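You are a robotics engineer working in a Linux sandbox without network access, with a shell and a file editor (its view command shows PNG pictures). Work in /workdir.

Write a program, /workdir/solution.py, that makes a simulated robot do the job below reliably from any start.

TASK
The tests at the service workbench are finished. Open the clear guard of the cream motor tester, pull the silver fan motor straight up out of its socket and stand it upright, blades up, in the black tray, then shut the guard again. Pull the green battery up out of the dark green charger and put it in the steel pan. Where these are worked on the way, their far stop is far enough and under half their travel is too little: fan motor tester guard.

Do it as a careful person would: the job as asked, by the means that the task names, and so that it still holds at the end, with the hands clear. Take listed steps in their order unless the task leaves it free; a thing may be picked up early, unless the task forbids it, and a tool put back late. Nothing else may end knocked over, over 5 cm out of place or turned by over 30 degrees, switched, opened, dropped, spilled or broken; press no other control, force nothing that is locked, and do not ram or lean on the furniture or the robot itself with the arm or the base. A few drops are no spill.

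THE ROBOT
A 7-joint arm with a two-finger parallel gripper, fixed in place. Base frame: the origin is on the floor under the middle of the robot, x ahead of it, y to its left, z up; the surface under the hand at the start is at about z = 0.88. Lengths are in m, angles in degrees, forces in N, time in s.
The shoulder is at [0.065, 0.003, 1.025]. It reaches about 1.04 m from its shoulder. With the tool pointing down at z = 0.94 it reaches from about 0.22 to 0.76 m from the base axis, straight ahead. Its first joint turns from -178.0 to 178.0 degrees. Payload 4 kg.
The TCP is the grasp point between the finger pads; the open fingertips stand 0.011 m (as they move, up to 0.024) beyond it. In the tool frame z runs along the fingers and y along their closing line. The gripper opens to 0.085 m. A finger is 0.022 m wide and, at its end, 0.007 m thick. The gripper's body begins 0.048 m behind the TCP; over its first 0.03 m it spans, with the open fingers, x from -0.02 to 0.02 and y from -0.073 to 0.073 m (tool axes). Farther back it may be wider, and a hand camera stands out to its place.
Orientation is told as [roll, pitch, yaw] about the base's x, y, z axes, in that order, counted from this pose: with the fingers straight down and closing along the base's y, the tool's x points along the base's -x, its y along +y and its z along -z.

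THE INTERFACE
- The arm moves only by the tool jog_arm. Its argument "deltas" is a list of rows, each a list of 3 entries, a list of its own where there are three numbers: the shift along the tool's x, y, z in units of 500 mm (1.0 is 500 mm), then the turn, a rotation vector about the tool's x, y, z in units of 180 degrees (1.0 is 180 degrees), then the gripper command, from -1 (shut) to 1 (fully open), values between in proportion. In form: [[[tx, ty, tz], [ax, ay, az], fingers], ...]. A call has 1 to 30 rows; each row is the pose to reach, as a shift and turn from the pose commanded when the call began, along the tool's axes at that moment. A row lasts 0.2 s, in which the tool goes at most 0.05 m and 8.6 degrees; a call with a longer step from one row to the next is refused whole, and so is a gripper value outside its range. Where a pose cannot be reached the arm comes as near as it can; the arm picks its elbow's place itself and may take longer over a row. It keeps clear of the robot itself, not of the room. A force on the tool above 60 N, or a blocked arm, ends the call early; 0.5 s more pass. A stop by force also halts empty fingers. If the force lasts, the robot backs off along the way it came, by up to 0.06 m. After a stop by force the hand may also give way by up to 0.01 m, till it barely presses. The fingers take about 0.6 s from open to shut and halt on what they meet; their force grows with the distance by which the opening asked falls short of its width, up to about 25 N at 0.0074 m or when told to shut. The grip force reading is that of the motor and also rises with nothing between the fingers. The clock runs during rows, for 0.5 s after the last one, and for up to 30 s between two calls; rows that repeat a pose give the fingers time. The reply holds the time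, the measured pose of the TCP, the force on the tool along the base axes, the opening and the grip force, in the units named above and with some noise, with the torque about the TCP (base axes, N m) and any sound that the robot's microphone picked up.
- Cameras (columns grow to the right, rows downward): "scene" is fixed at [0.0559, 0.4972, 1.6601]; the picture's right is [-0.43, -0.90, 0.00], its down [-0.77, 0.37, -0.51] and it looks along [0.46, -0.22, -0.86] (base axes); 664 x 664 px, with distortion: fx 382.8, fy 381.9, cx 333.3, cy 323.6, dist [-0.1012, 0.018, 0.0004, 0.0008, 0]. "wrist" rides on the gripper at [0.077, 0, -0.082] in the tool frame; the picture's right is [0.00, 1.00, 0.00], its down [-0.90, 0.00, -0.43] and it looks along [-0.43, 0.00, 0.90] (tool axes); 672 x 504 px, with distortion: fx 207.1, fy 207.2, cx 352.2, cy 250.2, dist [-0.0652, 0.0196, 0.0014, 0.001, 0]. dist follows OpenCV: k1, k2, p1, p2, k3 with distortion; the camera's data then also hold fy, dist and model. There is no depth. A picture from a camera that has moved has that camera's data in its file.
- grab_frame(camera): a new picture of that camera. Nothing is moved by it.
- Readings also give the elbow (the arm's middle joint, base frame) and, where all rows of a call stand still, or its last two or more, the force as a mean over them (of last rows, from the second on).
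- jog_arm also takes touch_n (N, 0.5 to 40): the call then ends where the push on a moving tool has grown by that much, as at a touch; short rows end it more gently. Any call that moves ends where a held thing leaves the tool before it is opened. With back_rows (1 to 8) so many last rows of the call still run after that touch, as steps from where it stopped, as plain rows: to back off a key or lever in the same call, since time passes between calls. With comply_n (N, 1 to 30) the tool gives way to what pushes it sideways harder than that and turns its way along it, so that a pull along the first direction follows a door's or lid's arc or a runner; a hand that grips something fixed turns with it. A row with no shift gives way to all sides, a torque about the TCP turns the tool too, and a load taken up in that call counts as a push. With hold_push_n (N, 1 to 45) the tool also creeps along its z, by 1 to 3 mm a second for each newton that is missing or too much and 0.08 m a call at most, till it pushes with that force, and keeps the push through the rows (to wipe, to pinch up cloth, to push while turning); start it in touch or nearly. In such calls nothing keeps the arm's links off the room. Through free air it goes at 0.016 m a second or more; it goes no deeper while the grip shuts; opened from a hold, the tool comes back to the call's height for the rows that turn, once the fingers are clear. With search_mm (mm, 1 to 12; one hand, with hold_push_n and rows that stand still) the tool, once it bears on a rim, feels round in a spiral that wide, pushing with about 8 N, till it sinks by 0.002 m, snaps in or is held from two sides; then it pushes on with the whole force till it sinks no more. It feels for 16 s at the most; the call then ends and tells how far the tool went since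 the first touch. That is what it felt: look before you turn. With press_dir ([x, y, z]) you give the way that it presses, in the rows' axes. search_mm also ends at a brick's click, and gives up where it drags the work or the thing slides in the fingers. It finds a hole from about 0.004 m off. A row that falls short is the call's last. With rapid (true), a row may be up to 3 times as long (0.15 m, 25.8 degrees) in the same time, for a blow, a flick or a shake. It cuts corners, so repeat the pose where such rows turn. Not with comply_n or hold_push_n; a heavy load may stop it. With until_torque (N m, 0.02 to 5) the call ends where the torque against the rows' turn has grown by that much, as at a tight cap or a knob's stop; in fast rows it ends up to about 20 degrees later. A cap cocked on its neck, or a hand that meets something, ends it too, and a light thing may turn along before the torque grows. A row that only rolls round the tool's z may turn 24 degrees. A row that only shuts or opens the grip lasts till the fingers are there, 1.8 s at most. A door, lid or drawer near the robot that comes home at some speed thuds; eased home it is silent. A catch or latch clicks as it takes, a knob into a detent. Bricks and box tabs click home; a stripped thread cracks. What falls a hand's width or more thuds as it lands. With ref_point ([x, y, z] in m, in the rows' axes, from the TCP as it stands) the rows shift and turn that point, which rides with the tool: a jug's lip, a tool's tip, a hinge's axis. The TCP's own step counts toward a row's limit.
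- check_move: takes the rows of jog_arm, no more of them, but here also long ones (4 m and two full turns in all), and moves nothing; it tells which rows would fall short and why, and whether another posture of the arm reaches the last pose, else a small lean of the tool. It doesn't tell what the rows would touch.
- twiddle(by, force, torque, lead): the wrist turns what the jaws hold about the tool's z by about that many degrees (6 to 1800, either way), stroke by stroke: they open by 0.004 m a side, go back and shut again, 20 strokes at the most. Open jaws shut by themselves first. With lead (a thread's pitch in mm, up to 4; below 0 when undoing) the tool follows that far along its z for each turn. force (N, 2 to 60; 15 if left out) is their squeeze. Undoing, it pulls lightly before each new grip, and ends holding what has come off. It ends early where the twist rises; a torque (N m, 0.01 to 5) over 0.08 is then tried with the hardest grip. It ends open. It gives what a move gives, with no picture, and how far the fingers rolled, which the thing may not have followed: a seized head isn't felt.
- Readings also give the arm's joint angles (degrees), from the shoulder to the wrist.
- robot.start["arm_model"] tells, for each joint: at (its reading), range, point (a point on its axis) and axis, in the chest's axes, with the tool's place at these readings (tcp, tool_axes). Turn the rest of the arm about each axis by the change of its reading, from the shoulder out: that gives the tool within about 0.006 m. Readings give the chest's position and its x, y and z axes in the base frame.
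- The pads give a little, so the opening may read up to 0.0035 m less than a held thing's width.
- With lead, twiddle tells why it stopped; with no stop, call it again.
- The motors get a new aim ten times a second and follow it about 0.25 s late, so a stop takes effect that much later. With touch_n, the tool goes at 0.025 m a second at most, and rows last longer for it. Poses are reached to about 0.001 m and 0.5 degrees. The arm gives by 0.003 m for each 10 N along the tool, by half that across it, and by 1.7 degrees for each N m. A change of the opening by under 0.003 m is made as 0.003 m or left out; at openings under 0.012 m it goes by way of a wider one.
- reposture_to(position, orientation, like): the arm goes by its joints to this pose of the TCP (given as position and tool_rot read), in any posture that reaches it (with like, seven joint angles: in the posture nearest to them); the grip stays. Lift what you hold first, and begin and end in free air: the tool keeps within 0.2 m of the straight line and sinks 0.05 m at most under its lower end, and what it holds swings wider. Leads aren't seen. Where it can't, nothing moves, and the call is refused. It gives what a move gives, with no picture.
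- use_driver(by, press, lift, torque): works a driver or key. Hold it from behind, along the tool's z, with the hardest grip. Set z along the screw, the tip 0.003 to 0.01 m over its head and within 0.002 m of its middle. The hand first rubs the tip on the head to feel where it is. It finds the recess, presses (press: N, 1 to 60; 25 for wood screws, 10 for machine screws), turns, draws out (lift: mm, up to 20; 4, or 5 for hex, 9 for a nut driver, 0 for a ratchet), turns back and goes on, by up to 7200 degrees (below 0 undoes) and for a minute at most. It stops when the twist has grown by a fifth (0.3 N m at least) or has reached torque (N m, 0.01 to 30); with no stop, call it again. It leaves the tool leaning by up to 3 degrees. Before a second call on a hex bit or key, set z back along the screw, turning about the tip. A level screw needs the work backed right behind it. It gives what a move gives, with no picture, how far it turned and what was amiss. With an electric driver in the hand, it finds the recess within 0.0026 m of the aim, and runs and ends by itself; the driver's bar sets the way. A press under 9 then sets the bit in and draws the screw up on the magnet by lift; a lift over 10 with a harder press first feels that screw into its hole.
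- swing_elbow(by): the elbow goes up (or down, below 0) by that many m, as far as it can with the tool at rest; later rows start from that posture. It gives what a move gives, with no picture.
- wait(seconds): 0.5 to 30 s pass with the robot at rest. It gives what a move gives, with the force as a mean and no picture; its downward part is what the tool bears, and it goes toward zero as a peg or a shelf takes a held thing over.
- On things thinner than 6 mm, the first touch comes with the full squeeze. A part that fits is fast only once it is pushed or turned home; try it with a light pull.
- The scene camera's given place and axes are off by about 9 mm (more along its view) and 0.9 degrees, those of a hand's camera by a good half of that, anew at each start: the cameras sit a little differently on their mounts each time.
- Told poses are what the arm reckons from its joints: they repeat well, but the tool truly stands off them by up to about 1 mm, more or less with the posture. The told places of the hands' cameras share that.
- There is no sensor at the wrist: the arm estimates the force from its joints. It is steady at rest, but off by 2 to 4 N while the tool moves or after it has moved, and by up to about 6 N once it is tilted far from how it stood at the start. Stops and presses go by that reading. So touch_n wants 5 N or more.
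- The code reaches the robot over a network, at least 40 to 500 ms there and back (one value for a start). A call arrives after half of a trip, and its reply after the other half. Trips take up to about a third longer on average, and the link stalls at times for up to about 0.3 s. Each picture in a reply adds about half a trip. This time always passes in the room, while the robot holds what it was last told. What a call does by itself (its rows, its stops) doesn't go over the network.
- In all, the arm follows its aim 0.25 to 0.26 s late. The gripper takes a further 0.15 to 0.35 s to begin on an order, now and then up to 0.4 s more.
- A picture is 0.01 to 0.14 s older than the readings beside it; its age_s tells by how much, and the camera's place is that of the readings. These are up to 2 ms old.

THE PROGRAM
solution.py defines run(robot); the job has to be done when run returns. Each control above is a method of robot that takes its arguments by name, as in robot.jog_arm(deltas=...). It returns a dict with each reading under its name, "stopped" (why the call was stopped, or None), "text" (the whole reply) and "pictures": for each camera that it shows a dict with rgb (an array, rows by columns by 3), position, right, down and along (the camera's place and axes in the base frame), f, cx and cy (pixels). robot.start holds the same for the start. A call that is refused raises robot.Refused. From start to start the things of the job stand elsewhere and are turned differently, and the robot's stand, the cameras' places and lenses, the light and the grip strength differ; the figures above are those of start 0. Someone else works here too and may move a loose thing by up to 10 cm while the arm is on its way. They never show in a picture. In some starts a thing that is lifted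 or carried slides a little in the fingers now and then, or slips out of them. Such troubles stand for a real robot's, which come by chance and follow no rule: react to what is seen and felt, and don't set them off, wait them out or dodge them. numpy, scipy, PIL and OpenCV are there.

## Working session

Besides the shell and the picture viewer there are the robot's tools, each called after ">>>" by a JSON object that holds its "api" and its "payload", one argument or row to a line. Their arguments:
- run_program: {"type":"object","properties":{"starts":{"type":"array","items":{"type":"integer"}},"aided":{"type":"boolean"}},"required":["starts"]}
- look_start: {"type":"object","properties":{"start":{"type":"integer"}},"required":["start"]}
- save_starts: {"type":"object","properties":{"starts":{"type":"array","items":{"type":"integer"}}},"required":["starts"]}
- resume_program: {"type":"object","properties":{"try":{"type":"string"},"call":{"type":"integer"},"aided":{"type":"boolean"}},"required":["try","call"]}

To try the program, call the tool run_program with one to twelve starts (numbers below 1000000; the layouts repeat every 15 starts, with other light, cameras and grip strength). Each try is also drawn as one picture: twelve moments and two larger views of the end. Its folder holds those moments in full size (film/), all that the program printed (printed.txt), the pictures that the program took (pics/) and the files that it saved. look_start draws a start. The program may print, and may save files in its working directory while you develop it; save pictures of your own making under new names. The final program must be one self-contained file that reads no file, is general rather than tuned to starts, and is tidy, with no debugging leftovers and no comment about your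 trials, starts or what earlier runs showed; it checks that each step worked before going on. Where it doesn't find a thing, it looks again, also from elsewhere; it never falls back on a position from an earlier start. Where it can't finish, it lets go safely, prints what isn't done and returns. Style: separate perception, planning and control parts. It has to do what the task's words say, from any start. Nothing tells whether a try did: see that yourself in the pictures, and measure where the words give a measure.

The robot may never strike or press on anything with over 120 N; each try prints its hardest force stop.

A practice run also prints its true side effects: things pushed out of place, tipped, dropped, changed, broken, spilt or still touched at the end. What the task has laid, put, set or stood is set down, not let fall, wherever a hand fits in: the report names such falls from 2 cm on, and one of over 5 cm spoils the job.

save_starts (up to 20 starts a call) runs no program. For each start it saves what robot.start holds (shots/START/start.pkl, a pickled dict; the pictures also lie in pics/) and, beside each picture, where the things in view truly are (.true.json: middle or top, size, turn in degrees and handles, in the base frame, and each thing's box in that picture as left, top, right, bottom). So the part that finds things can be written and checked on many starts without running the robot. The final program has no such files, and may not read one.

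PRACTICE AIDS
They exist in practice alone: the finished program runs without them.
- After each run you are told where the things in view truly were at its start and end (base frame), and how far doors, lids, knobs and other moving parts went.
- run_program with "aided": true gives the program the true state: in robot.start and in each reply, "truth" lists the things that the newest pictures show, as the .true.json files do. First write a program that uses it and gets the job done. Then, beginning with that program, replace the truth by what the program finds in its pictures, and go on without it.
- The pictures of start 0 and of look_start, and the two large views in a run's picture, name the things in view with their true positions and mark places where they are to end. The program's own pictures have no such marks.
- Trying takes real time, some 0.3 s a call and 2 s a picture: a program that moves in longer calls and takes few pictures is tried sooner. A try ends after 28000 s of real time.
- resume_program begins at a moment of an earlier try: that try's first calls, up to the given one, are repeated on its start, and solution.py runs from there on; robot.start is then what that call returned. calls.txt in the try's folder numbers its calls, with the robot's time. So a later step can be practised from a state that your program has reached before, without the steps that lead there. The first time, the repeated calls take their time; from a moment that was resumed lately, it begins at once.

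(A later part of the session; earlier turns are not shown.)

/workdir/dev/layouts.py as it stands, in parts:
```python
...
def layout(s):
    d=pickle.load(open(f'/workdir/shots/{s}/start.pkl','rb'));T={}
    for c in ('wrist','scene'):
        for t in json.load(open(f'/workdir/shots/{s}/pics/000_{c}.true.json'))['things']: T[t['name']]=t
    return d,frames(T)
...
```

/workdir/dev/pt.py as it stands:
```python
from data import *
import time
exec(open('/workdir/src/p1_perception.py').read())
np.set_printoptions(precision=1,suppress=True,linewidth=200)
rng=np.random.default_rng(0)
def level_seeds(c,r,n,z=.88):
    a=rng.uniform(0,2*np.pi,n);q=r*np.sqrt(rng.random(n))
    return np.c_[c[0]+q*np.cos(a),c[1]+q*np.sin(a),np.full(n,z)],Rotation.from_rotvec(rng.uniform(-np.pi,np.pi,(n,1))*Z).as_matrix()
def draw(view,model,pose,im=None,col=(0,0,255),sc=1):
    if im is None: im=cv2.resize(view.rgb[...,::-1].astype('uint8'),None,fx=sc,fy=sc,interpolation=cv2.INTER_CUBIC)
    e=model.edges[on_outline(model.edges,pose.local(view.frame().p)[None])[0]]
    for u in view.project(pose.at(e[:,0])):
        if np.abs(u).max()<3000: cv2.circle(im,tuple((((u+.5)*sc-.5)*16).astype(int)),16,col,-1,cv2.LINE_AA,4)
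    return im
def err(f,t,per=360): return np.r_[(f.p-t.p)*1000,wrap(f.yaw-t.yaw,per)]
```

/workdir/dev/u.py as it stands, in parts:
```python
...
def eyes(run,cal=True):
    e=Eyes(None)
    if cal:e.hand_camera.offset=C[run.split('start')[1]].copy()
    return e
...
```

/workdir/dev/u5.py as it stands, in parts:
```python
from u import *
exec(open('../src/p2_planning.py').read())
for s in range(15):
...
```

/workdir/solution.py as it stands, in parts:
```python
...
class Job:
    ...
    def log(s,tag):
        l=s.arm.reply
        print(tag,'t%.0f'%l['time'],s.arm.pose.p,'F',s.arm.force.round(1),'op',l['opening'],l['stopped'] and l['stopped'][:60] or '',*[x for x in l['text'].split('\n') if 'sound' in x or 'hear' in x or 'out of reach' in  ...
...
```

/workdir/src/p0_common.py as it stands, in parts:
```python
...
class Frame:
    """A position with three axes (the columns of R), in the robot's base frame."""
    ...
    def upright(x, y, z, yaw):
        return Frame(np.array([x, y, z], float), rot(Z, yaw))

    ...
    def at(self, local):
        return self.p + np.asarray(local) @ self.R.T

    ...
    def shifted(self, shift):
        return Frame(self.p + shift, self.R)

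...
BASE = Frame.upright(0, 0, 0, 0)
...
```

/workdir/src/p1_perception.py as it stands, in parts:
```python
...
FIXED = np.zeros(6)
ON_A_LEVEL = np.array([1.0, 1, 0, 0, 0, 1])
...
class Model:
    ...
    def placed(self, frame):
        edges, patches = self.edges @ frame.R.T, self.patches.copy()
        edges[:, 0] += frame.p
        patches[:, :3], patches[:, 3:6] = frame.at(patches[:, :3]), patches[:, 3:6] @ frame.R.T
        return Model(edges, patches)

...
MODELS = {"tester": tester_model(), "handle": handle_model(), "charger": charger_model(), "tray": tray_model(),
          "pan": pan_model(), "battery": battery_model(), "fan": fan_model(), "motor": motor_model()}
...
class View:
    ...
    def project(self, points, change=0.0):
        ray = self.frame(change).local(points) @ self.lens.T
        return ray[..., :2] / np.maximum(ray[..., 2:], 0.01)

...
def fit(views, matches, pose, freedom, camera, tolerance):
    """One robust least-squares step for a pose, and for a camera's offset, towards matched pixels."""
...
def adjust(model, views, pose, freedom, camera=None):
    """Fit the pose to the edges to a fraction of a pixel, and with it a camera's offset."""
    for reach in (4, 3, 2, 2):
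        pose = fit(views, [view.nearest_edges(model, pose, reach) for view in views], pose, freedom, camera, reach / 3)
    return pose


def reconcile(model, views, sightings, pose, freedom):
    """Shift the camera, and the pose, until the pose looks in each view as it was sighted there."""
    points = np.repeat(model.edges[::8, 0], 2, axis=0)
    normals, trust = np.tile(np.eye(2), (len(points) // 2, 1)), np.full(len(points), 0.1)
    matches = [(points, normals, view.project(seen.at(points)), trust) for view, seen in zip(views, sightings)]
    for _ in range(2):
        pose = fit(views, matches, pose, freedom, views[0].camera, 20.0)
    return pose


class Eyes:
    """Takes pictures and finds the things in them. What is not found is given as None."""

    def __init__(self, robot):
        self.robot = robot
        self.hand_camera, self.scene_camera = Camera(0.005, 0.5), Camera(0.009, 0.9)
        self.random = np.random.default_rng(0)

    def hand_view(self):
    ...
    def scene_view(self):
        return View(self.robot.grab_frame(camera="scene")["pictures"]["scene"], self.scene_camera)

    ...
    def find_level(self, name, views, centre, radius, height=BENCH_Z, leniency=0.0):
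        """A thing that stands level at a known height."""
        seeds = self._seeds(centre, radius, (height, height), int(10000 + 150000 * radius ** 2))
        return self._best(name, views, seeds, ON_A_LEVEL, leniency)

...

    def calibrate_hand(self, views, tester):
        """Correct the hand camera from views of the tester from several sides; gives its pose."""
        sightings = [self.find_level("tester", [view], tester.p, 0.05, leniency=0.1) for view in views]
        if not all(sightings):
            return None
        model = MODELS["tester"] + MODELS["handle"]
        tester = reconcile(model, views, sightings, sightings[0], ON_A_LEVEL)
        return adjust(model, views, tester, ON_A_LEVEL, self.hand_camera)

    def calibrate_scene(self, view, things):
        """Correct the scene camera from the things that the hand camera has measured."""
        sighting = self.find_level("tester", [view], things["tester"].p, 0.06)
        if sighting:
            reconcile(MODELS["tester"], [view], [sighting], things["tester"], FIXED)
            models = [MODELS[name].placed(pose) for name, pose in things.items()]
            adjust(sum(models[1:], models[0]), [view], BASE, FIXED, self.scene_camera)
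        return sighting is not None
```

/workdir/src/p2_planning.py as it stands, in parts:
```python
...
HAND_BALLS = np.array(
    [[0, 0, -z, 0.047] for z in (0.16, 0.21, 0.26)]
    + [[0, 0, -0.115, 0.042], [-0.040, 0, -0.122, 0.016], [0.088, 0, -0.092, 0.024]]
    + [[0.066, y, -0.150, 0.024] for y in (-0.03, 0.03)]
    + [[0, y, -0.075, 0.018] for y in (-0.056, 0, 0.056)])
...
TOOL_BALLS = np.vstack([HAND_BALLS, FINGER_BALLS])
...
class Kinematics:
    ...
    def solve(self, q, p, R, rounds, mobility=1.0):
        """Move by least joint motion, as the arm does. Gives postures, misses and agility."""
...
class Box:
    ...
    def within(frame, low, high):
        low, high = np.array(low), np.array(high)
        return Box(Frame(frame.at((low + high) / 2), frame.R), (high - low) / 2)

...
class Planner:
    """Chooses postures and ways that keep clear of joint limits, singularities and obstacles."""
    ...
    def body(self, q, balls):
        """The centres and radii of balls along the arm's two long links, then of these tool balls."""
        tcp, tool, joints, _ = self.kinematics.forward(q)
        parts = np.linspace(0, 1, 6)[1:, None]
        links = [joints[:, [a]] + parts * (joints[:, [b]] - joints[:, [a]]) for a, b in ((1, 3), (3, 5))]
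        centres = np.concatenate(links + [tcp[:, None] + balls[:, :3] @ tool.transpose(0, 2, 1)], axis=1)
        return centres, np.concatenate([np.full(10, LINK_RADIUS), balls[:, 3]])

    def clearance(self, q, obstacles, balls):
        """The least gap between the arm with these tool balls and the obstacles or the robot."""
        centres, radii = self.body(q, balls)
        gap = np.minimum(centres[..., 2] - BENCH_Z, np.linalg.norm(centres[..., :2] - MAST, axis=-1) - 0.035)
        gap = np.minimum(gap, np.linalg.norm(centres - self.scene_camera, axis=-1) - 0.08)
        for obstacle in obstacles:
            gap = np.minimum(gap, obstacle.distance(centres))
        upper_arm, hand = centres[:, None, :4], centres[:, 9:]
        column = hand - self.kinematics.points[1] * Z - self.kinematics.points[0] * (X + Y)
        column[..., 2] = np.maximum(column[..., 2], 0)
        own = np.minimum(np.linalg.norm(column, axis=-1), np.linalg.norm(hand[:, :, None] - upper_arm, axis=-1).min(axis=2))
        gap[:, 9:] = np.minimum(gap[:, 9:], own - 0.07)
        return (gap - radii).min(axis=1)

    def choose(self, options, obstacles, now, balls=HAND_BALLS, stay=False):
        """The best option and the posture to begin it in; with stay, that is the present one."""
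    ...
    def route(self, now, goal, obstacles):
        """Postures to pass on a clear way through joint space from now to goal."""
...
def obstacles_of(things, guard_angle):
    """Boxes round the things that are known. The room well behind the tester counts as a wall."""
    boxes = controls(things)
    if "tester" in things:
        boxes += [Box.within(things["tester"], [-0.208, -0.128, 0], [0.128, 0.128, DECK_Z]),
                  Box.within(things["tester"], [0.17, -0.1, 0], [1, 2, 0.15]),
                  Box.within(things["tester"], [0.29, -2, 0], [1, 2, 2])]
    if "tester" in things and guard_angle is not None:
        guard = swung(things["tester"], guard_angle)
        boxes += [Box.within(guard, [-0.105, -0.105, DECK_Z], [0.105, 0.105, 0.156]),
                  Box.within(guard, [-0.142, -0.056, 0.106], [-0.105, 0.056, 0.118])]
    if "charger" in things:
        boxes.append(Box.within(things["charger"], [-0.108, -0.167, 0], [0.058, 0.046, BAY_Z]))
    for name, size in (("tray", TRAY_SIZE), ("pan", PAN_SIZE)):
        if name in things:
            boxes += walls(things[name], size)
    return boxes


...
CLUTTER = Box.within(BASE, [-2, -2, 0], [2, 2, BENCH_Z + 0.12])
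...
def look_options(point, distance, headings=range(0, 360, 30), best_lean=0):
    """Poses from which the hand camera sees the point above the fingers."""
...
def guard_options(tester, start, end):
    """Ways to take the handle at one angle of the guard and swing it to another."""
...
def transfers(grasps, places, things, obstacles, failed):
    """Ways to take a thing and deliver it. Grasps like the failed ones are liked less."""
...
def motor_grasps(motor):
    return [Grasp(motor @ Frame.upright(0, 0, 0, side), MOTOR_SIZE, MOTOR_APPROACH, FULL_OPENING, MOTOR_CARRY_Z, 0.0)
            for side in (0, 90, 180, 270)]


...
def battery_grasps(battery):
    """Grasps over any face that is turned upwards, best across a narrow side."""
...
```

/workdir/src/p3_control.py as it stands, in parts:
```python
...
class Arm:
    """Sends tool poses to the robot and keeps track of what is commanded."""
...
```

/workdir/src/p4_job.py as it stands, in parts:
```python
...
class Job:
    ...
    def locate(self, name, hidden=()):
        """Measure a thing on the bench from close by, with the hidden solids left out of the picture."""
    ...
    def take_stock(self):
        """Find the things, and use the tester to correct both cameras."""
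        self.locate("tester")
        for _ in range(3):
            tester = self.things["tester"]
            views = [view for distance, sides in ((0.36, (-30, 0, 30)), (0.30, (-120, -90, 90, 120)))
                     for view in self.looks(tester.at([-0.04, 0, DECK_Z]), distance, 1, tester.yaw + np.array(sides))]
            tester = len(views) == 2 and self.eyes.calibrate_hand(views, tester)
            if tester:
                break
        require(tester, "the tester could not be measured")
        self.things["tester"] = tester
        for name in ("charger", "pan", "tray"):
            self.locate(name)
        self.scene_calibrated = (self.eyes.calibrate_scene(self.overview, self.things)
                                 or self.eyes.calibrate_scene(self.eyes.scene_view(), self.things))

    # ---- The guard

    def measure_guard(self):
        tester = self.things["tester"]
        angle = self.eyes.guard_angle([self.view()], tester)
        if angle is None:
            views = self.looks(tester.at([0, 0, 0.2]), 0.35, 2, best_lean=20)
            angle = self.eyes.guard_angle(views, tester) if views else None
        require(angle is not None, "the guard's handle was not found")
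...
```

```bash
cd /workdir && python - <<'EOF'
s=open('src/p1_perception.py').read()
a=s.index('def reconcile(');b=s.index('class Eyes')
s=s[:a]+'''def reconcile(sightings, pose, freedom):
    """Shift a camera and a pose until the points of each sighting appear in its view where they were sighted."""
    matches = []
    for view, points, sighted in sightings:
        matches.append((np.repeat(points, 2, axis=0), np.tile(np.eye(2), (len(points), 1)),
                        np.repeat(view.project(sighted), 2, axis=0), np.full(2 * len(points), 0.1)))
    views = [view for view, _, _ in sightings]
    for _ in range(2):
        pose = fit(views, matches, pose, freedom, views[0].camera, 5.0)
    return pose


'''+s[b:]
a=s.index('    def calibrate_hand(')
s=s[:a]+'''    def calibrate_hand(self, views, tester):
        """Correct the hand camera from views of the tester from several sides; gives its pose."""
        poses = [self.find_level("tester", [view], tester.p, 0.05, leniency=0.1) for view in views]
        if not all(poses):
            return None
        model = MODELS["tester"] + MODELS["handle"]
        points = MODELS["tester"].edges[::8, 0]
        tester = reconcile([(view, points, pose.at(points)) for view, pose in zip(views, poses)], poses[0], ON_A_LEVEL)
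        return adjust(model, views, tester, ON_A_LEVEL, self.hand_camera)

    def calibrate_scene(self, views, things):
        """Correct the scene camera from the things that the hand camera has measured."""
        sightings = []
        for name, view in itertools.product(("tester", "charger"), views):
            pose, points = self.find_level(name, [view], things[name].p, 0.06), MODELS[name].edges[::8, 0]
            if pose:
                sightings.append((view, things[name].at(points), pose.at(points)))
        if sightings:
            reconcile(sightings, BASE, FIXED)
            models = [MODELS[name].placed(pose) for name, pose in things.items()]
            adjust(sum(models[1:], models[0]), views, BASE, FIXED, self.scene_camera)
        return bool(sightings)


'''
open('src/p1_perception.py','w').write(s)
s=open('src/p2_planning.py').read()
s=s.replace('''                  Box.within(things["tester"], [0.17, -0.1, 0], [1, 2, 0.15]),
''','')
open('src/p2_planning.py','w').write(s)
s=open('src/p4_job.py').read()
a=s.index('        for name in ("charger", "pan", "tray"):');b=s.index('    # ---- The guard')
s=s[:a]+'''        views = [self.overview]
        for name in ("charger", "pan", "tray"):
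            self.locate(name)
            views.append(self.eyes.scene_view())
        self.scene_calibrated = self.eyes.calibrate_scene(views, self.things)

'''+s[b:]
open('src/p4_job.py','w').write(s)
EOF
cat > dev/log.py <<'EOF'

# ---- development logging ----
import time as _time
np.set_printoptions(precision=3,suppress=True,linewidth=200)
_LOG=[]; _ST={}
def _log(*a):
    with open('log.txt','a') as f: print('t%.0f'%_ST['job'].arm.reply['time'] if 'job' in _ST and hasattr(_ST['job'],'arm') else '',*a,file=f)
def _fmt(x):
    if isinstance(x,Frame): return '(%s y%.1f t%.1f)'%(x.p,x.yaw,x.tilt)
    if isinstance(x,(str,float,int,bool,np.ndarray)) or x is None: return str(x)[:40]
    if isinstance(x,(list,tuple)): return '[%d]'%len(x)
    return type(x).__name__
def _wrap(cls,name,extra=lambda s:''):
    f=getattr(cls,name)
    def g(s,*a,**k):
        if cls is Job: _ST['job']=s
        try: r=f(s,*a,**k)
        except Unfinished as e: _log(name,'RAISED',e); raise
        _log(name,*map(_fmt,a),'->',_fmt(r),extra(s)); return r
    setattr(cls,name,g)
for _n in('find_level','find_loose','find_near'): _wrap(Eyes,_n,lambda s:'q%.2f'%s.q+' raw'+_fmt(s.raw)*(s.q<.6)+' pic%d'%_ST.get('pic',0))
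_wrap(Eyes,'guard_angle',lambda s:'q%.2f'%s.q)
_wrap(Eyes,'motor_under'); _wrap(Eyes,'calibrate_hand',lambda s:s.hand_camera.offset); _wrap(Eyes,'calibrate_scene',lambda s:s.scene_camera.offset)
for _n in('__init__','has_moved','motor_grip','set_down','let_go','take','bring','seek','motor_stands','battery_lies'): _wrap(Job,_n,lambda s:'op %.4f tcp %s'%(s.arm.opening,s.arm.pose.p))
_wrap(Arm,'lower',lambda s:s.pose.p)
_wrap(Planner,'route')
_c=Planner.choose
def _choose(s,*a,**k):
    o,q=_c(s,*a,**k)
    if s.safety<.6 or len(o.poses)>12: _log('choose safety %.2f cost %.2f n%d'%(s.safety,o.cost,len(a[0])))
    return o,q
Planner.choose=_choose
_t=Arm._take
def _take(s,r,c=None):
    _t(s,r,c)
    x=[l for l in r.get('text','').split('\n') if 'sound' in l or 'hear' in l or 'out of reach' in l]
    if r.get('stopped') or x: _log('  stop:',str(r.get('stopped'))[:70],x,s.pose.p,'op',s.opening,r['force'])
Arm._take=_take
for _n in('hand_view','scene_view'):
    def _mk(f):
        def g(s): _ST['pic']=_ST.get('pic',0)+1; return f(s)
        return g
    setattr(Eyes,_n,_mk(getattr(Eyes,_n)))
EOF
cat > dev/mk.sh <<'EOF'
cd /workdir; cat src/p0_common.py src/p1_perception.py src/p2_planning.py src/p3_control.py src/p4_job.py dev/log.py "$@" > solution.py; python -c "import solution"
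EOF
sh dev/mk.sh; ls runs/017_start2/pics | head -5; head -20 runs/017_start2/calls.txt | cut -c1-150
```

```text
000_scene.json
000_scene.png
000_wrist.json
000_wrist.png
003_wrist.json
1 9.2 s reposture_to
2 9.4 s grab_frame
3 9.8 s grab_frame
4 15.1 s reposture_to
5 15.4 s grab_frame
6 15.8 s grab_frame
7 19.2 s reposture_to
8 22.4 s reposture_to
9 22.7 s grab_frame
10 25.0 s jog_arm
11 26.8 s jog_arm
12 29.4 s jog_arm
13 31.0 s jog_arm
14 36.1 s jog_arm
15 38.9 s jog_arm
16 40.7 s jog_arm
17 42.8 s jog_arm
18 44.6 s jog_arm
19 44.8 s grab_frame
20 45.2 s grab_frame
```

>>> {"api": "run_program", "payload": {
  "starts": [10,11]
}}

```text
start 10: the program crashed; ended at 0 s after 0 calls; force stops 0; side effects: none; picture: runs/018_start10/film.png
truly, at the start (base frame, m): fan motor tester guard middle [0.52, 0.46, 1.0], turned to -0.0 degrees (shut 0.0, open 95.0); fan motor middle [0.525, 0.46, 0.959], turned -90.0 degrees; tray top [0.223, 0.401, 0.884], turned -98.0 degrees; tool battery middle [0.65, 0.105, 0.94], turned -90.0 degrees; red pan top [0.394, -0.117, 0.884], turned 175.0 degrees; drip pan middle [0.394, -0.117, 0.907], turned 175.0 degrees; battery charger power switch middle [0.605, -0.045, 0.921], turned to -7.0 degrees (shut -7.0, open 7.0); temperature logger middle [0.265, -0.253, 0.891], turned -87.0 degrees; fan motor tester power switch middle [0.355, 0.36, 0.936], turned to -7.0 degrees (shut -7.0, open 7.0); temperature logger middle [0.265, -0.313, 0.891], turned -87.0 degrees; fan motor tester test key middle [0.355, 0.42, 0.934], slid to -0.0 (shut 0.0, open 0.003); logger reader read key middle [0.435, -0.365, 0.924], slid to -0.0 (shut 0.0, open 0.003)
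truly, at the end (base frame, m): fan motor tester guard middle [0.52, 0.46, 1.0], turned to -0.0 degrees (shut 0.0, open 95.0); fan motor middle [0.525, 0.46, 0.959], turned -90.0 degrees; tray top [0.223, 0.401, 0.884], turned -98.0 degrees; tool battery middle [0.65, 0.105, 0.94], turned -90.0 degrees; red pan top [0.394, -0.117, 0.884], turned 175.0 degrees; drip pan middle [0.394, -0.117, 0.907], turned 175.0 degrees; battery charger power switch middle [0.605, -0.045, 0.921], turned to -7.0 degrees (shut -7.0, open 7.0); temperature logger middle [0.265, -0.253, 0.891], turned -87.0 degrees; fan motor tester power switch middle [0.355, 0.36, 0.936], turned to -7.0 degrees (shut -7.0, open 7.0); temperature logger middle [0.265, -0.313, 0.891], turned -87.0 degrees; fan motor tester test key middle [0.355, 0.42, 0.934], slid to -0.0 (shut 0.0, open 0.003); logger reader read key middle [0.435, -0.365, 0.924], slid to -0.0 (shut 0.0, open 0.003)
truly, parts that move: fan motor tester guard turns from 0 (shut) to 95 (open) degrees: -0 at the start, -0 to -0 on the way, -0 at the end; battery charger power switch turns from -7 (shut) to 7 (open) degrees: -7 at the start, -7 to -7 on the way, -7 at the end; fan motor tester power switch turns from -7 (shut) to 7 (open) degrees: -7 at the start, -7 to -7 on the way, -7 at the end; fan motor tester test key slides from 0 (shut) to 3 (open) mm: -0 at the start, -0 to -0 on the way, -0 at the end; logger reader read key slides from 0 (shut) to 3 (open) mm: -0 at the start, -0 to -0 on the way, -0 at the end
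Traceback (most recent call last):
  File "solution.py", line 1431, in run
    step()
    ~~~~^^
  File "solution.py", line 1216, in take_stock
    self.locate("tester")
    ~~~~~~~~~~~^^^^^^^^^^
  File "solution.py", line 1169, in locate
    for guess in filter(None, self.guesses(name)):
                 ~~~~~~^^^^^^^^^^^^^^^^^^^^^^^^^^
  File "solution.py", line 1165, in guesses
    yield self.eyes.find_level(name, [view], 0.1 * X, 0.8, leniency=0.05)
          ~~~~~~~~~~~~~~~~~~~~^^^^^^^^^^^^^^^^^^^^^^^^^^^^^^^^^^^^^^^^^^^
  File "solution.py", line 1455, in g
    _log(name,*map(_fmt,a),'->',_fmt(r),extra(s)); return r
                                        ~~~~~^^^
  File "solution.py", line 1457, in <lambda>
    for _n in('find_level','find_loose','find_near'): _wrap(Eyes,_n,lambda s:'q%.2f'%s.q+' raw'+_fmt(s.raw)*(s.q<.6)+' pic%d'%_ST.get('pic',0))
                                                                                                ~~~~~~~~~~~^^~~~~~~~
TypeError: can't multiply sequence by non-int of type 'numpy.bool'

start 11: the program crashed; ended at 0 s after 0 calls; force stops 0; side effects: none; picture: runs/018_start11/film.png
truly, at the start (base frame, m): fan motor tester guard middle [0.52, 0.46, 1.0], turned to -0.0 degrees (shut 0.0, open 95.0); fan motor middle [0.525, 0.46, 0.959], turned -90.0 degrees; tray top [0.233, 0.48, 0.884], turned -86.0 degrees; tool battery middle [0.65, 0.105, 0.94], turned -90.0 degrees; red pan top [0.262, 0.115, 0.884], turned -172.0 degrees; battery charger power switch middle [0.605, -0.045, 0.921], turned to -7.0 degrees (shut -7.0, open 7.0); logger reader read key middle [0.435, -0.365, 0.924], slid to -0.0 (shut 0.0, open 0.003); temperature logger middle [0.265, -0.152, 0.891], turned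 -87.0 degrees; temperature logger middle [0.265, -0.092, 0.891], turned -87.0 degrees; temperature logger middle [0.265, -0.212, 0.891], turned -85.0 degrees; temperature logger middle [0.265, -0.272, 0.891], turned -92.0 degrees; logger reader print key middle [0.435, -0.418, 0.924], slid to -0.0 (shut 0.0, open 0.003); logger reader power switch middle [0.435, -0.47, 0.926], turned to -7.0 degrees (shut -7.0, open 7.0); drip pan middle [0.262, 0.115, 0.907], turned -172.0 degrees
truly, at the end (base frame, m): fan motor tester guard middle [0.52, 0.46, 1.0], turned to -0.0 degrees (shut 0.0, open 95.0); fan motor middle [0.525, 0.46, 0.959], turned -90.0 degrees; tray top [0.233, 0.48, 0.884], turned -86.0 degrees; tool battery middle [0.65, 0.105, 0.94], turned -90.0 degrees; red pan top [0.262, 0.115, 0.884], turned -172.0 degrees; battery charger power switch middle [0.605, -0.045, 0.921], turned to -7.0 degrees (shut -7.0, open 7.0); logger reader read key middle [0.435, -0.365, 0.924], slid to -0.0 (shut 0.0, open 0.003); temperature logger middle [0.265, -0.152, 0.891], turned -87.0 degrees; temperature logger middle [0.265, -0.092, 0.891], turned -87.0 degrees; temperature logger middle [0.265, -0.212, 0.891], turned -85.0 degrees; temperature logger middle [0.265, -0.272, 0.891], turned -92.0 degrees; logger reader print key middle [0.435, -0.418, 0.924], slid to -0.0 (shut 0.0, open 0.003); logger reader power switch middle [0.435, -0.47, 0.926], turned to -7.0 degrees (shut -7.0, open 7.0); drip pan middle [0.262, 0.115, 0.907], turned -172.0 degrees
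truly, parts that move: fan motor tester guard turns from 0 (shut) to 95 (open) degrees: -0 at the start, -0 to -0 on the way, -0 at the end; battery charger power switch turns from -7 (shut) to 7 (open) degrees: -7 at the start, -7 to -7 on the way, -7 at the end; logger reader read key slides from 0 (shut) to 3 (open) mm: -0 at the start, -0 to -0 on the way, -0 at the end; logger reader print key slides from 0 (shut) to 3 (open) mm: -0 at the start, -0 to -0 on the way, -0 at the end; logger reader power switch turns from -7 (shut) to 7 (open) degrees: -7 at the start, -7 to -7 on the way, -7 at the end
Traceback (most recent call last):
  File "solution.py", line 1431, in run
    step()
    ~~~~^^
  File "solution.py", line 1216, in take_stock
    self.locate("tester")
    ~~~~~~~~~~~^^^^^^^^^^
  File "solution.py", line 1169, in locate
    for guess in filter(None, self.guesses(name)):
                 ~~~~~~^^^^^^^^^^^^^^^^^^^^^^^^^^
  File "solution.py", line 1165, in guesses
    yield self.eyes.find_level(name, [view], 0.1 * X, 0.8, leniency=0.05)
          ~~~~~~~~~~~~~~~~~~~~^^^^^^^^^^^^^^^^^^^^^^^^^^^^^^^^^^^^^^^^^^^
  File "solution.py", line 1455, in g
    _log(name,*map(_fmt,a),'->',_fmt(r),extra(s)); return r
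                                        ~~~~~^^^
  File "solution.py", line 1457, in <lambda>
    for _n in('find_level','find_loose','find_near'): _wrap(Eyes,_n,lambda s:'q%.2f'%s.q+' raw'+_fmt(s.raw)*(s.q<.6)+' pic%d'%_ST.get('pic',0))
                                                                                                ~~~~~~~~~~~^^~~~~~~~
TypeError: can't multiply sequence by non-int of type 'numpy.bool'
```

```bash
cd /workdir && sed -i "s/+' raw'+_fmt(s.raw)\*(s.q<.6)/+(' raw'+_fmt(s.raw))*bool(s.q<.5)/" dev/log.py && sh dev/mk.sh && wc -l src/*
```

```text
  114 src/p0_common.py
  492 src/p1_perception.py
  395 src/p2_planning.py
   82 src/p3_control.py
  353 src/p4_job.py
 1436 total
```

>>> {"api": "run_program", "payload": {
  "starts": [10]
}}

```text
start 10: the program ran to its end; ended at 1 s after 1 calls; force stops 0; side effects: none; picture: runs/019_start10/film.png
truly, at the start (base frame, m): fan motor tester guard middle [0.52, 0.46, 1.0], turned to -0.0 degrees (shut 0.0, open 95.0); fan motor middle [0.525, 0.46, 0.959], turned -90.0 degrees; tray top [0.223, 0.401, 0.884], turned -98.0 degrees; tool battery middle [0.65, 0.105, 0.94], turned -90.0 degrees; red pan top [0.394, -0.117, 0.884], turned 175.0 degrees; drip pan middle [0.394, -0.117, 0.907], turned 175.0 degrees; battery charger power switch middle [0.605, -0.045, 0.921], turned to -7.0 degrees (shut -7.0, open 7.0); temperature logger middle [0.265, -0.253, 0.891], turned -87.0 degrees; fan motor tester power switch middle [0.355, 0.36, 0.936], turned to -7.0 degrees (shut -7.0, open 7.0); temperature logger middle [0.265, -0.313, 0.891], turned -87.0 degrees; fan motor tester test key middle [0.355, 0.42, 0.934], slid to -0.0 (shut 0.0, open 0.003); logger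 reader read key middle [0.435, -0.365, 0.924], slid to -0.0 (shut 0.0, open 0.003)
truly, at the end (base frame, m): fan motor tester guard middle [0.52, 0.46, 1.0], turned to -0.0 degrees (shut 0.0, open 95.0); fan motor middle [0.525, 0.46, 0.959], turned -90.0 degrees; tray top [0.223, 0.401, 0.884], turned -98.0 degrees; tool battery middle [0.65, 0.105, 0.94], turned -90.0 degrees; red pan top [0.394, -0.117, 0.884], turned 175.0 degrees; drip pan middle [0.394, -0.117, 0.907], turned 175.0 degrees; battery charger power switch middle [0.605, -0.045, 0.921], turned to -7.0 degrees (shut -7.0, open 7.0); temperature logger middle [0.265, -0.253, 0.891], turned -87.0 degrees; fan motor tester power switch middle [0.355, 0.36, 0.936], turned to -7.0 degrees (shut -7.0, open 7.0); temperature logger middle [0.265, -0.313, 0.891], turned -87.0 degrees; fan motor tester test key middle [0.355, 0.42, 0.934], slid to -0.0 (shut 0.0, open 0.003); logger reader read key middle [0.435, -0.365, 0.924], slid to -0.0 (shut 0.0, open 0.003)
truly, parts that move: fan motor tester guard turns from 0 (shut) to 95 (open) degrees: -0 at the start, -0 to -0 on the way, -0 at the end; battery charger power switch turns from -7 (shut) to 7 (open) degrees: -7 at the start, -7 to -7 on the way, -7 at the end; fan motor tester power switch turns from -7 (shut) to 7 (open) degrees: -7 at the start, -7 to -7 on the way, -7 at the end; fan motor tester test key slides from 0 (shut) to 3 (open) mm: -0 at the start, -0 to -0 on the way, -0 at the end; logger reader read key slides from 0 (shut) to 3 (open) mm: -0 at the start, -0 to -0 on the way, -0 at the end
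Stopped, because the tester was not found. Not done: find the things; open the guard; stand the motor in the tray; shut the guard; put the battery in the pan.
```

```bash
cd /workdir && head -12 runs/019_start10/log.txt | cut -c1-200
```

```text
t0 __init__ Robot -> None op 0.0852 tcp [0.372 0.025 1.129]
t0 find_level tester [1] [0.1 0.  0. ] 0.8 -> ([0.531 0.446 0.88 ] y-0.5 t0.0) q0.86 pic0
t0 route RAISED there is no clear way for the arm
t0 find_level tester [1] [0.1 0.  0. ] 0.8 -> ([0.531 0.446 0.88 ] y-0.5 t0.0) q0.85 pic1
t0 route RAISED there is no clear way for the arm
t0 route RAISED there is no clear way for the arm
t0 route RAISED there is no clear way for the arm
t0 route RAISED there is no clear way for the arm
t0 route RAISED there is no clear way for the arm
t0 route RAISED there is no clear way for the arm
t0 route RAISED there is no clear way for the arm
t0 route RAISED there is no clear way for the arm
```

```bash
cd /workdir && python - <<'EOF'
s=open('src/p2_planning.py').read()
s=s.replace('''        parts = np.linspace(0, 1, 6)[1:, None]
        links = [joints[:, [a]] + parts * (joints[:, [b]] - joints[:, [a]]) for a, b in ((1, 3), (3, 5))]
''','''        links = [joints[:, [a]] + np.linspace(first, 1, 5)[:, None] * (joints[:, [b]] - joints[:, [a]])
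                 for a, b, first in ((1, 3, 0.35), (3, 5, 0.2))]
''').replace("centres[:, None, :4], centres[:, 9:]","centres[:, None, :3], centres[:, 9:]")
open('src/p2_planning.py','w').write(s)
EOF
sh dev/mk.sh; cd dev; cat > u6.py <<'EOF'
from u import *
exec(open('../src/p2_planning.py').read())
for s in range(15):
    d,L=layout(s);T={k:Frame.upright(*v) for k,v in L.items()};T['charger']=T['tester']@Frame.upright(.125,-.355,0,0);T['battery']=T['battery'].shifted(.025*Z)
    P=Planner(d);now=np.array(d['joint angles']);t=T['tester'];res=[]
    def plan(tag,opts,g,balls=HAND_BALLS,gg=0):
        global now
        try:
            op,q=P.choose(opts,obstacles_of(T,g),now,balls);r=P.route(now,q,obstacles_of(T,gg if g is None else g)+[CLUTTER]);res.append(tag+str(len(r)))
            for f in op.poses: q=P.kinematics.solve(q[None],f.p[None],f.R[None],6)[0][0]
            now=q
        except Unfinished as e: res.append(tag+' FAIL '+str(e)[-12:])
    for dist,sides in ((0.36, (-30, 0, 30)), (0.30, (-120, -90, 90, 120))): plan('l',look_options(t.at([-.04,0,.05]),dist,t.yaw+np.array(sides)),0,TOOL_BALLS)
    for k in('charger','pan','tray'):plan(k[0],look_options(T[k].at(.03*Z),.3),0,TOOL_BALLS)
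    plan('g',guard_options(t,0,95),None);plan('t',look_options(T['tray'].at(.03*Z),.3),95,TOOL_BALLS)
    plan('m',transfers(motor_grasps(t.shifted(.05*Z)),motor_places,T,obstacles_of(T,95),[]),95)
    plan('g',guard_options(t,95,0),None,gg=95)
    for k in('charger','pan'):plan(k[0],look_options(T[k].at(.03*Z),.3),0,TOOL_BALLS)
    plan('b',transfers(battery_grasps(T['battery']),battery_places,T,obstacles_of(T,0),[]),0)
    plan('p',look_options(T['pan'].at(.03*Z),.27,best_lean=20),0,TOOL_BALLS)
    print(s,*res)
EOF
python u6.py
```

```text
0 l1 l1 c1 p1 t1 g2 t1 m1 g2 c1 p1 b1 p2
1 l2 l1 c1 p1 t2 g2 t1 m1 g1 c2 p1 b1 p2
2 l1 l1 c1 p1 t1 g2 t1 m1 g2 c1 p2 b1 p2
3 l1 l1 c1 p1 t1 g2 t1 m2 g2 c2 p1 b1 p2
4 l1 l1 c1 p2 t2 g2 t1 m1 g2 c1 p2 b2 p2
5 l1 l1 c1 p1 t1 g2 t1 m1 g2 c2 p1 b1 p2
6 l1 l1 c1 p1 t2 g2 t2 m2 g2 c1 p1 b1 p2
7 l1 l1 c1 p1 t1 g1 t1 m1 g2 c2 p1 b1 p2
8 l1 l1 c1 p1 t1 g2 t1 m1 g1 c2 p1 b1 p2
9 l1 l1 c1 p2 t2 g2 t1 m1 g2 c1 p1 b1 p2
10 l1 l1 c1 p1 t1 g2 t1 m1 g2 c2 p1 b1 p2
11 l1 l1 c1 p1 t1 g2 t1 m2 g2 c2 p1 b1 p2
12 l2 l1 c1 p1 t1 g2 t1 m1 g2 c1 p2 b1 p2
13 l2 l1 c1 p1 t1 g2 t1 m1 g1 c2 p1 b1 p2
14 l1 l1 c1 p1 t1 g1 t1 m2 g FAIL  for the arm c2 p1 b1 p2
```

>>> {"api": "run_program", "payload": {
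  "starts": [10]
}}

```text
start 10: the program ran to its end; ended at 226 s after 128 calls; force stops 0; side effects: none; picture: runs/020_start10/film.png
truly, at the start (base frame, m): fan motor tester guard middle [0.52, 0.46, 1.0], turned to -0.0 degrees (shut 0.0, open 95.0); fan motor middle [0.525, 0.46, 0.959], turned -90.0 degrees; tray top [0.223, 0.401, 0.884], turned -98.0 degrees; tool battery middle [0.65, 0.105, 0.94], turned -90.0 degrees; red pan top [0.394, -0.117, 0.884], turned 175.0 degrees; drip pan middle [0.394, -0.117, 0.907], turned 175.0 degrees; battery charger power switch middle [0.605, -0.045, 0.921], turned to -7.0 degrees (shut -7.0, open 7.0); temperature logger middle [0.265, -0.253, 0.891], turned -87.0 degrees; fan motor tester power switch middle [0.355, 0.36, 0.936], turned to -7.0 degrees (shut -7.0, open 7.0); temperature logger middle [0.265, -0.313, 0.891], turned -87.0 degrees; fan motor tester test key middle [0.355, 0.42, 0.934], slid to -0.0 (shut 0.0, open 0.003); logger reader read key middle [0.435, -0.365, 0.924], slid to -0.0 (shut 0.0, open 0.003)
truly, at the end (base frame, m): fan motor tester guard middle [0.52, 0.46, 1.0], turned to -0.0 degrees (shut 0.0, open 95.0); fan motor middle [0.223, 0.407, 0.913], turned -86.0 degrees; tray top [0.223, 0.401, 0.884], turned -98.0 degrees; tool battery middle [0.388, -0.117, 0.909], turned -90.0 degrees; red pan top [0.394, -0.117, 0.884], turned 175.0 degrees; battery charger power switch middle [0.605, -0.045, 0.921], turned to -7.0 degrees (shut -7.0, open 7.0); drip pan middle [0.394, -0.117, 0.907], turned 175.0 degrees; temperature logger middle [0.265, -0.253, 0.891], turned -87.0 degrees; logger reader read key middle [0.435, -0.365, 0.924], slid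 to -0.0 (shut 0.0, open 0.003); fan motor tester power switch middle [0.355, 0.36, 0.936], turned to -7.0 degrees (shut -7.0, open 7.0); temperature logger middle [0.265, -0.313, 0.891], turned -87.0 degrees; logger reader print key middle [0.435, -0.418, 0.924], slid to -0.0 (shut 0.0, open 0.003); fan motor tester test key middle [0.355, 0.42, 0.934], slid to -0.0 (shut 0.0, open 0.003)
truly, parts that move: fan motor tester guard turns from 0 (shut) to 95 (open) degrees: -0 at the start, -0 to 95 on the way, -0 at the end; battery charger power switch turns from -7 (shut) to 7 (open) degrees: -7 at the start, -7 to -7 on the way, -7 at the end; fan motor tester power switch turns from -7 (shut) to 7 (open) degrees: -7 at the start, -7 to -7 on the way, -7 at the end; fan motor tester test key slides from 0 (shut) to 3 (open) mm: -0 at the start, -0 to -0 on the way, -0 at the end; logger reader read key slides from 0 (shut) to 3 (open) mm: -0 at the start, -0 to -0 on the way, -0 at the end; fan motor blades turns from 0 (shut) to 360 (open) degrees: 0 at the start, -0.8 to 26.2 on the way, 26.2 at the end; flaring tool screw turns from 0 (shut) to 720 (open) degrees: 0 at the start, 0 to 0 on the way, 0 at the end; logger reader print key slides from 0 (shut) to 3 (open) mm: -0 at the start, -0 to -0 on the way, -0 at the end
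The job is done.
```

```bash
cd /workdir && cut -c1-190 runs/020_start10/log.txt | grep -v ' route ' 
```

```text
t0 __init__ Robot -> None op 0.0852 tcp [0.372 0.025 1.129]
t0 find_level tester [1] [0.1 0.  0. ] 0.8 -> ([0.531 0.446 0.88 ] y-0.5 t0.0) q0.86 pic0
t8 find_level tester [1] [0.531 0.446 0.88 ] 0.15 -> None q0.37 raw([0.533 0.452 0.88 ] y-0.2 t0.0) pic1
t8 find_level tester [1] [0.1 0.  0. ] 0.8 -> ([0.531 0.446 0.88 ] y-0.5 t0.0) q0.86 pic2
t11 find_level tester [1] [0.531 0.446 0.88 ] 0.15 -> None q0.44 raw([0.533 0.452 0.88 ] y-0.7 t0.0) pic3
t16 find_level tester [1] [0.1 0.  0. ] 0.8 -> ([0.525 0.446 0.88 ] y-0.2 t0.0) q0.73 pic4
t21 find_level tester [1] [0.525 0.446 0.88 ] 0.15 -> ([0.53  0.457 0.88 ] y-0.4 t0.0) q0.61 pic5
t33 find_level tester [1] [0.53  0.457 0.88 ] 0.05 -> ([0.526 0.458 0.88 ] y-0.1 t0.0) q0.71 pic7
t33 find_level tester [1] [0.53  0.457 0.88 ] 0.05 -> ([0.531 0.452 0.88 ] y-0.2 t0.0) q0.54 pic7
t33 calibrate_hand [2] ([0.53  0.457 0.88 ] y-0.4 t0.0) -> ([0.526 0.46  0.88 ] y-0.0 t0.0) [-0.001  0.    -0.008  0.003 -0.001 -0.004]
t33 find_level charger [1] [0.1 0.  0. ] 0.8 -> ([0.653 0.083 0.88 ] y-1.0 t0.0) q0.50 pic7
t37 find_level charger [1] [0.653 0.083 0.88 ] 0.15 -> ([0.65  0.105 0.88 ] y0.1 t0.0) q0.58 pic8
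t37 find_level pan [1] [0.1 0.  0. ] 0.8 -> ([ 0.393 -0.129  0.88 ] y-6.1 t0.0) q0.63 pic9
t42 find_level pan [1] [ 0.393 -0.129  0.88 ] 0.15 -> ([ 0.394 -0.117  0.88 ] y174.4 t0.0) q0.76 pic10
t42 find_level tray [1] [0.1 0.  0. ] 0.8 -> ([0.228 0.392 0.88 ] y81.5 t0.0) q0.75 pic11
t50 find_level tray [1] [0.228 0.392 0.88 ] 0.15 -> ([0.225 0.401 0.88 ] y-97.9 t0.0) q0.62 pic12
t50 find_level tester [1] [0.526 0.46  0.88 ] 0.06 -> ([0.531 0.446 0.88 ] y-0.5 t0.0) q0.86 pic13
t50 find_level tester [1] [0.526 0.46  0.88 ] 0.06 -> ([0.531 0.446 0.88 ] y-0.4 t0.0) q0.86 pic13
t50 find_level tester [1] [0.526 0.46  0.88 ] 0.06 -> ([0.531 0.446 0.88 ] y-0.5 t0.0) q0.85 pic13
t50 find_level tester [1] [0.526 0.46  0.88 ] 0.06 -> ([0.531 0.446 0.88 ] y-0.5 t0.0) q0.86 pic13
t50 find_level charger [1] [0.65  0.105 0.88 ] 0.06 -> ([0.653 0.083 0.88 ] y-1.0 t0.0) q0.50 raw([0.653 0.083 0.88 ] y-1.0 t0.0) pic13
t50 find_level charger [1] [0.65  0.105 0.88 ] 0.06 -> ([0.653 0.083 0.88 ] y-1.0 t0.0) q0.50 raw([0.653 0.083 0.88 ] y-1.0 t0.0) pic13
t50 find_level charger [1] [0.65  0.105 0.88 ] 0.06 -> ([0.653 0.083 0.88 ] y-1.0 t0.0) q0.50 pic13
t50 find_level charger [1] [0.65  0.105 0.88 ] 0.06 -> ([0.653 0.083 0.88 ] y-0.9 t0.0) q0.46 raw([0.653 0.083 0.88 ] y-0.9 t0.0) pic13
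t50 calibrate_scene [4] dict -> True [-0.01   0.005 -0.002 -0.009  0.004 -0.016]
t61 guard_angle [1] ([0.526 0.46  0.88 ] y-0.0 t0.0) -> -0.25 q0.73
t83 guard_angle [1] ([0.526 0.46  0.88 ] y-0.0 t0.0) -> 94.75 q0.83
t87 find_level tray [1] [0.225 0.401 0.88 ] 0.15 -> ([0.224 0.4   0.88 ] y-97.8 t0.0) q0.67 pic16
t87 choose safety 0.95 cost 0.08 n135
t104 find_near fan [2] ([0.526 0.46  0.996] y-0.0 t0.0) 0.01 -> ([0.525 0.459 0.997] y-162.1 t1.2) q0.80 pic18
t113 take Grasp -> None op 0.0740 tcp [0.501 0.46  0.992]
t113 choose safety 0.95 cost 0.08 n45
t119 find_level tray [1] [0.224 0.4   0.88 ] 0.13 -> None q0.03 raw([0.337 0.494 0.88 ] y-42.3 t0.0) pic20
t119 find_level tray [1] [0.224 0.4   0.88 ] 0.13 -> None q0.46 raw([0.257 0.396 0.88 ] y-89.5 t0.0) pic20
t119 has_moved tray [2] -> False op 0.0740 tcp [0.204 0.399 0.991]
t119 bring function tray function -> ([0.228 0.4   0.884] y0.2 t0.0) op 0.0740 tcp [0.204 0.399 0.991]
t121 find_near fan [1] ([0.229 0.399 1.025] y0.1 t0.1) 0.02 -> ([0.229 0.398 1.026] y-90.1 t0.7) q0.90 pic21
t121 motor_grip -> ([-0.026  0.001  0.032] y0.2 t116.5) op 0.0740 tcp [0.204 0.399 0.991]
t126   stop: stopped in row 15: the force on the tool changed by as much as was ask [] [0.205 0.401 0.92 ] op 0.074 [0.2, -0.9, -2.6]
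t126 lower ([0.205 0.4   0.921] y0.4 t121.0) -> None [0.205 0.401 0.92 ]
t127 set_down ([0.205 0.4   0.921] y0.4 t121.0) 0.015 -> True op 0.0848 tcp [0.204 0.401 0.92 ]
t136 find_near fan [2] ([0.228 0.4   0.95 ] y0.2 t0.0) 0.03 -> ([0.223 0.406 0.951] y-132.1 t0.7) q0.83 pic23
t136 find_level tray [2] [0.223 0.406 0.951] 0.07 -> ([0.225 0.401 0.88 ] y82.6 t0.0) q0.48 raw([0.225 0.401 0.88 ] y82.6 t0.0) pic23
t136 motor_stands ([0.223 0.406 0.951] y-132.1 t0.7) [2] -> True op 0.0852 tcp [0.129 0.398 1.054]
t136 find_level tray [2] [0.223 0.406 0.951] 0.07 -> ([0.225 0.401 0.88 ] y-97.4 t0.0) q0.47 raw([0.225 0.401 0.88 ] y-97.4 t0.0) pic23
t136 motor_stands ([0.223 0.406 0.951] y-132.1 t0.7) [2] -> True op 0.0852 tcp [0.129 0.398 1.054]
t143 guard_angle [1] ([0.526 0.46  0.88 ] y-0.0 t0.0) -> 93.75 q0.80
t164 guard_angle [1] ([0.526 0.46  0.88 ] y-0.0 t0.0) -> -0.75 q0.63
t177 find_level charger [1] [0.65  0.105 0.88 ] 0.15 -> ([0.65  0.104 0.88 ] y0.1 t0.0) q0.65 pic26
t177 find_level battery [1] [0.63  0.054 0.88 ] 0.1 0.9400000000000001 -> ([0.656 0.104 0.94 ] y0.0 t0.0) q0.69 pic26
t181 find_level pan [1] [ 0.394 -0.117  0.88 ] 0.15 -> ([ 0.394 -0.117  0.88 ] y174.5 t0.0) q0.78 pic27
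t181 choose safety 1.00 cost 0.06 n300
t196 take Grasp -> None op 0.0480 tcp [0.657 0.105 1.011]
t196 choose safety 1.00 cost 0.00 n15
t201 find_level pan [1] [ 0.394 -0.117  0.88 ] 0.13 -> ([ 0.394 -0.117  0.88 ] y174.7 t0.0) q0.63 pic29
t201 has_moved pan [1] -> False op 0.0480 tcp [ 0.394 -0.116  1.012]
t201 bring function pan function -> ([ 0.394 -0.117  0.884] y0.0 t0.0) op 0.0480 tcp [ 0.394 -0.116  1.012]
t207   stop: stopped in row 14: the force on the tool changed by as much as was ask [] [ 0.393 -0.117  0.922] op 0.048 [2.5, -0.4, -1.8]
t207 lower ([ 0.394 -0.117  0.92 ] y0.0 t168.0) -> None [ 0.393 -0.117  0.922]
t208 set_down ([ 0.394 -0.117  0.92 ] y0.0 t168.0) 0.038 -> True op 0.0705 tcp [ 0.393 -0.117  0.922]
t226 find_loose battery [2] [ 0.394 -0.117  0.909] 0.06 -> ([ 0.388 -0.117  0.905] y0.3 t1.8) q0.46 raw([ 0.388 -0.117  0.905] y0.3 t1.8) pic31
t226 find_level pan [2] [ 0.388 -0.117  0.905] 0.12 -> ([ 0.394 -0.117  0.88 ] y-5.4 t0.0) q0.62 pic31
t226 battery_lies ([ 0.388 -0.117  0.905] y0.3 t1.8) [2] -> True op 0.0852 tcp [0.462 0.002 1.06 ]
t226 find_level pan [2] [ 0.388 -0.117  0.905] 0.12 -> ([ 0.394 -0.117  0.88 ] y-5.4 t0.0) q0.62 pic31
t226 battery_lies ([ 0.388 -0.117  0.905] y0.3 t1.8) [2] -> True op 0.0852 tcp [0.462 0.002 1.06 ]
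```

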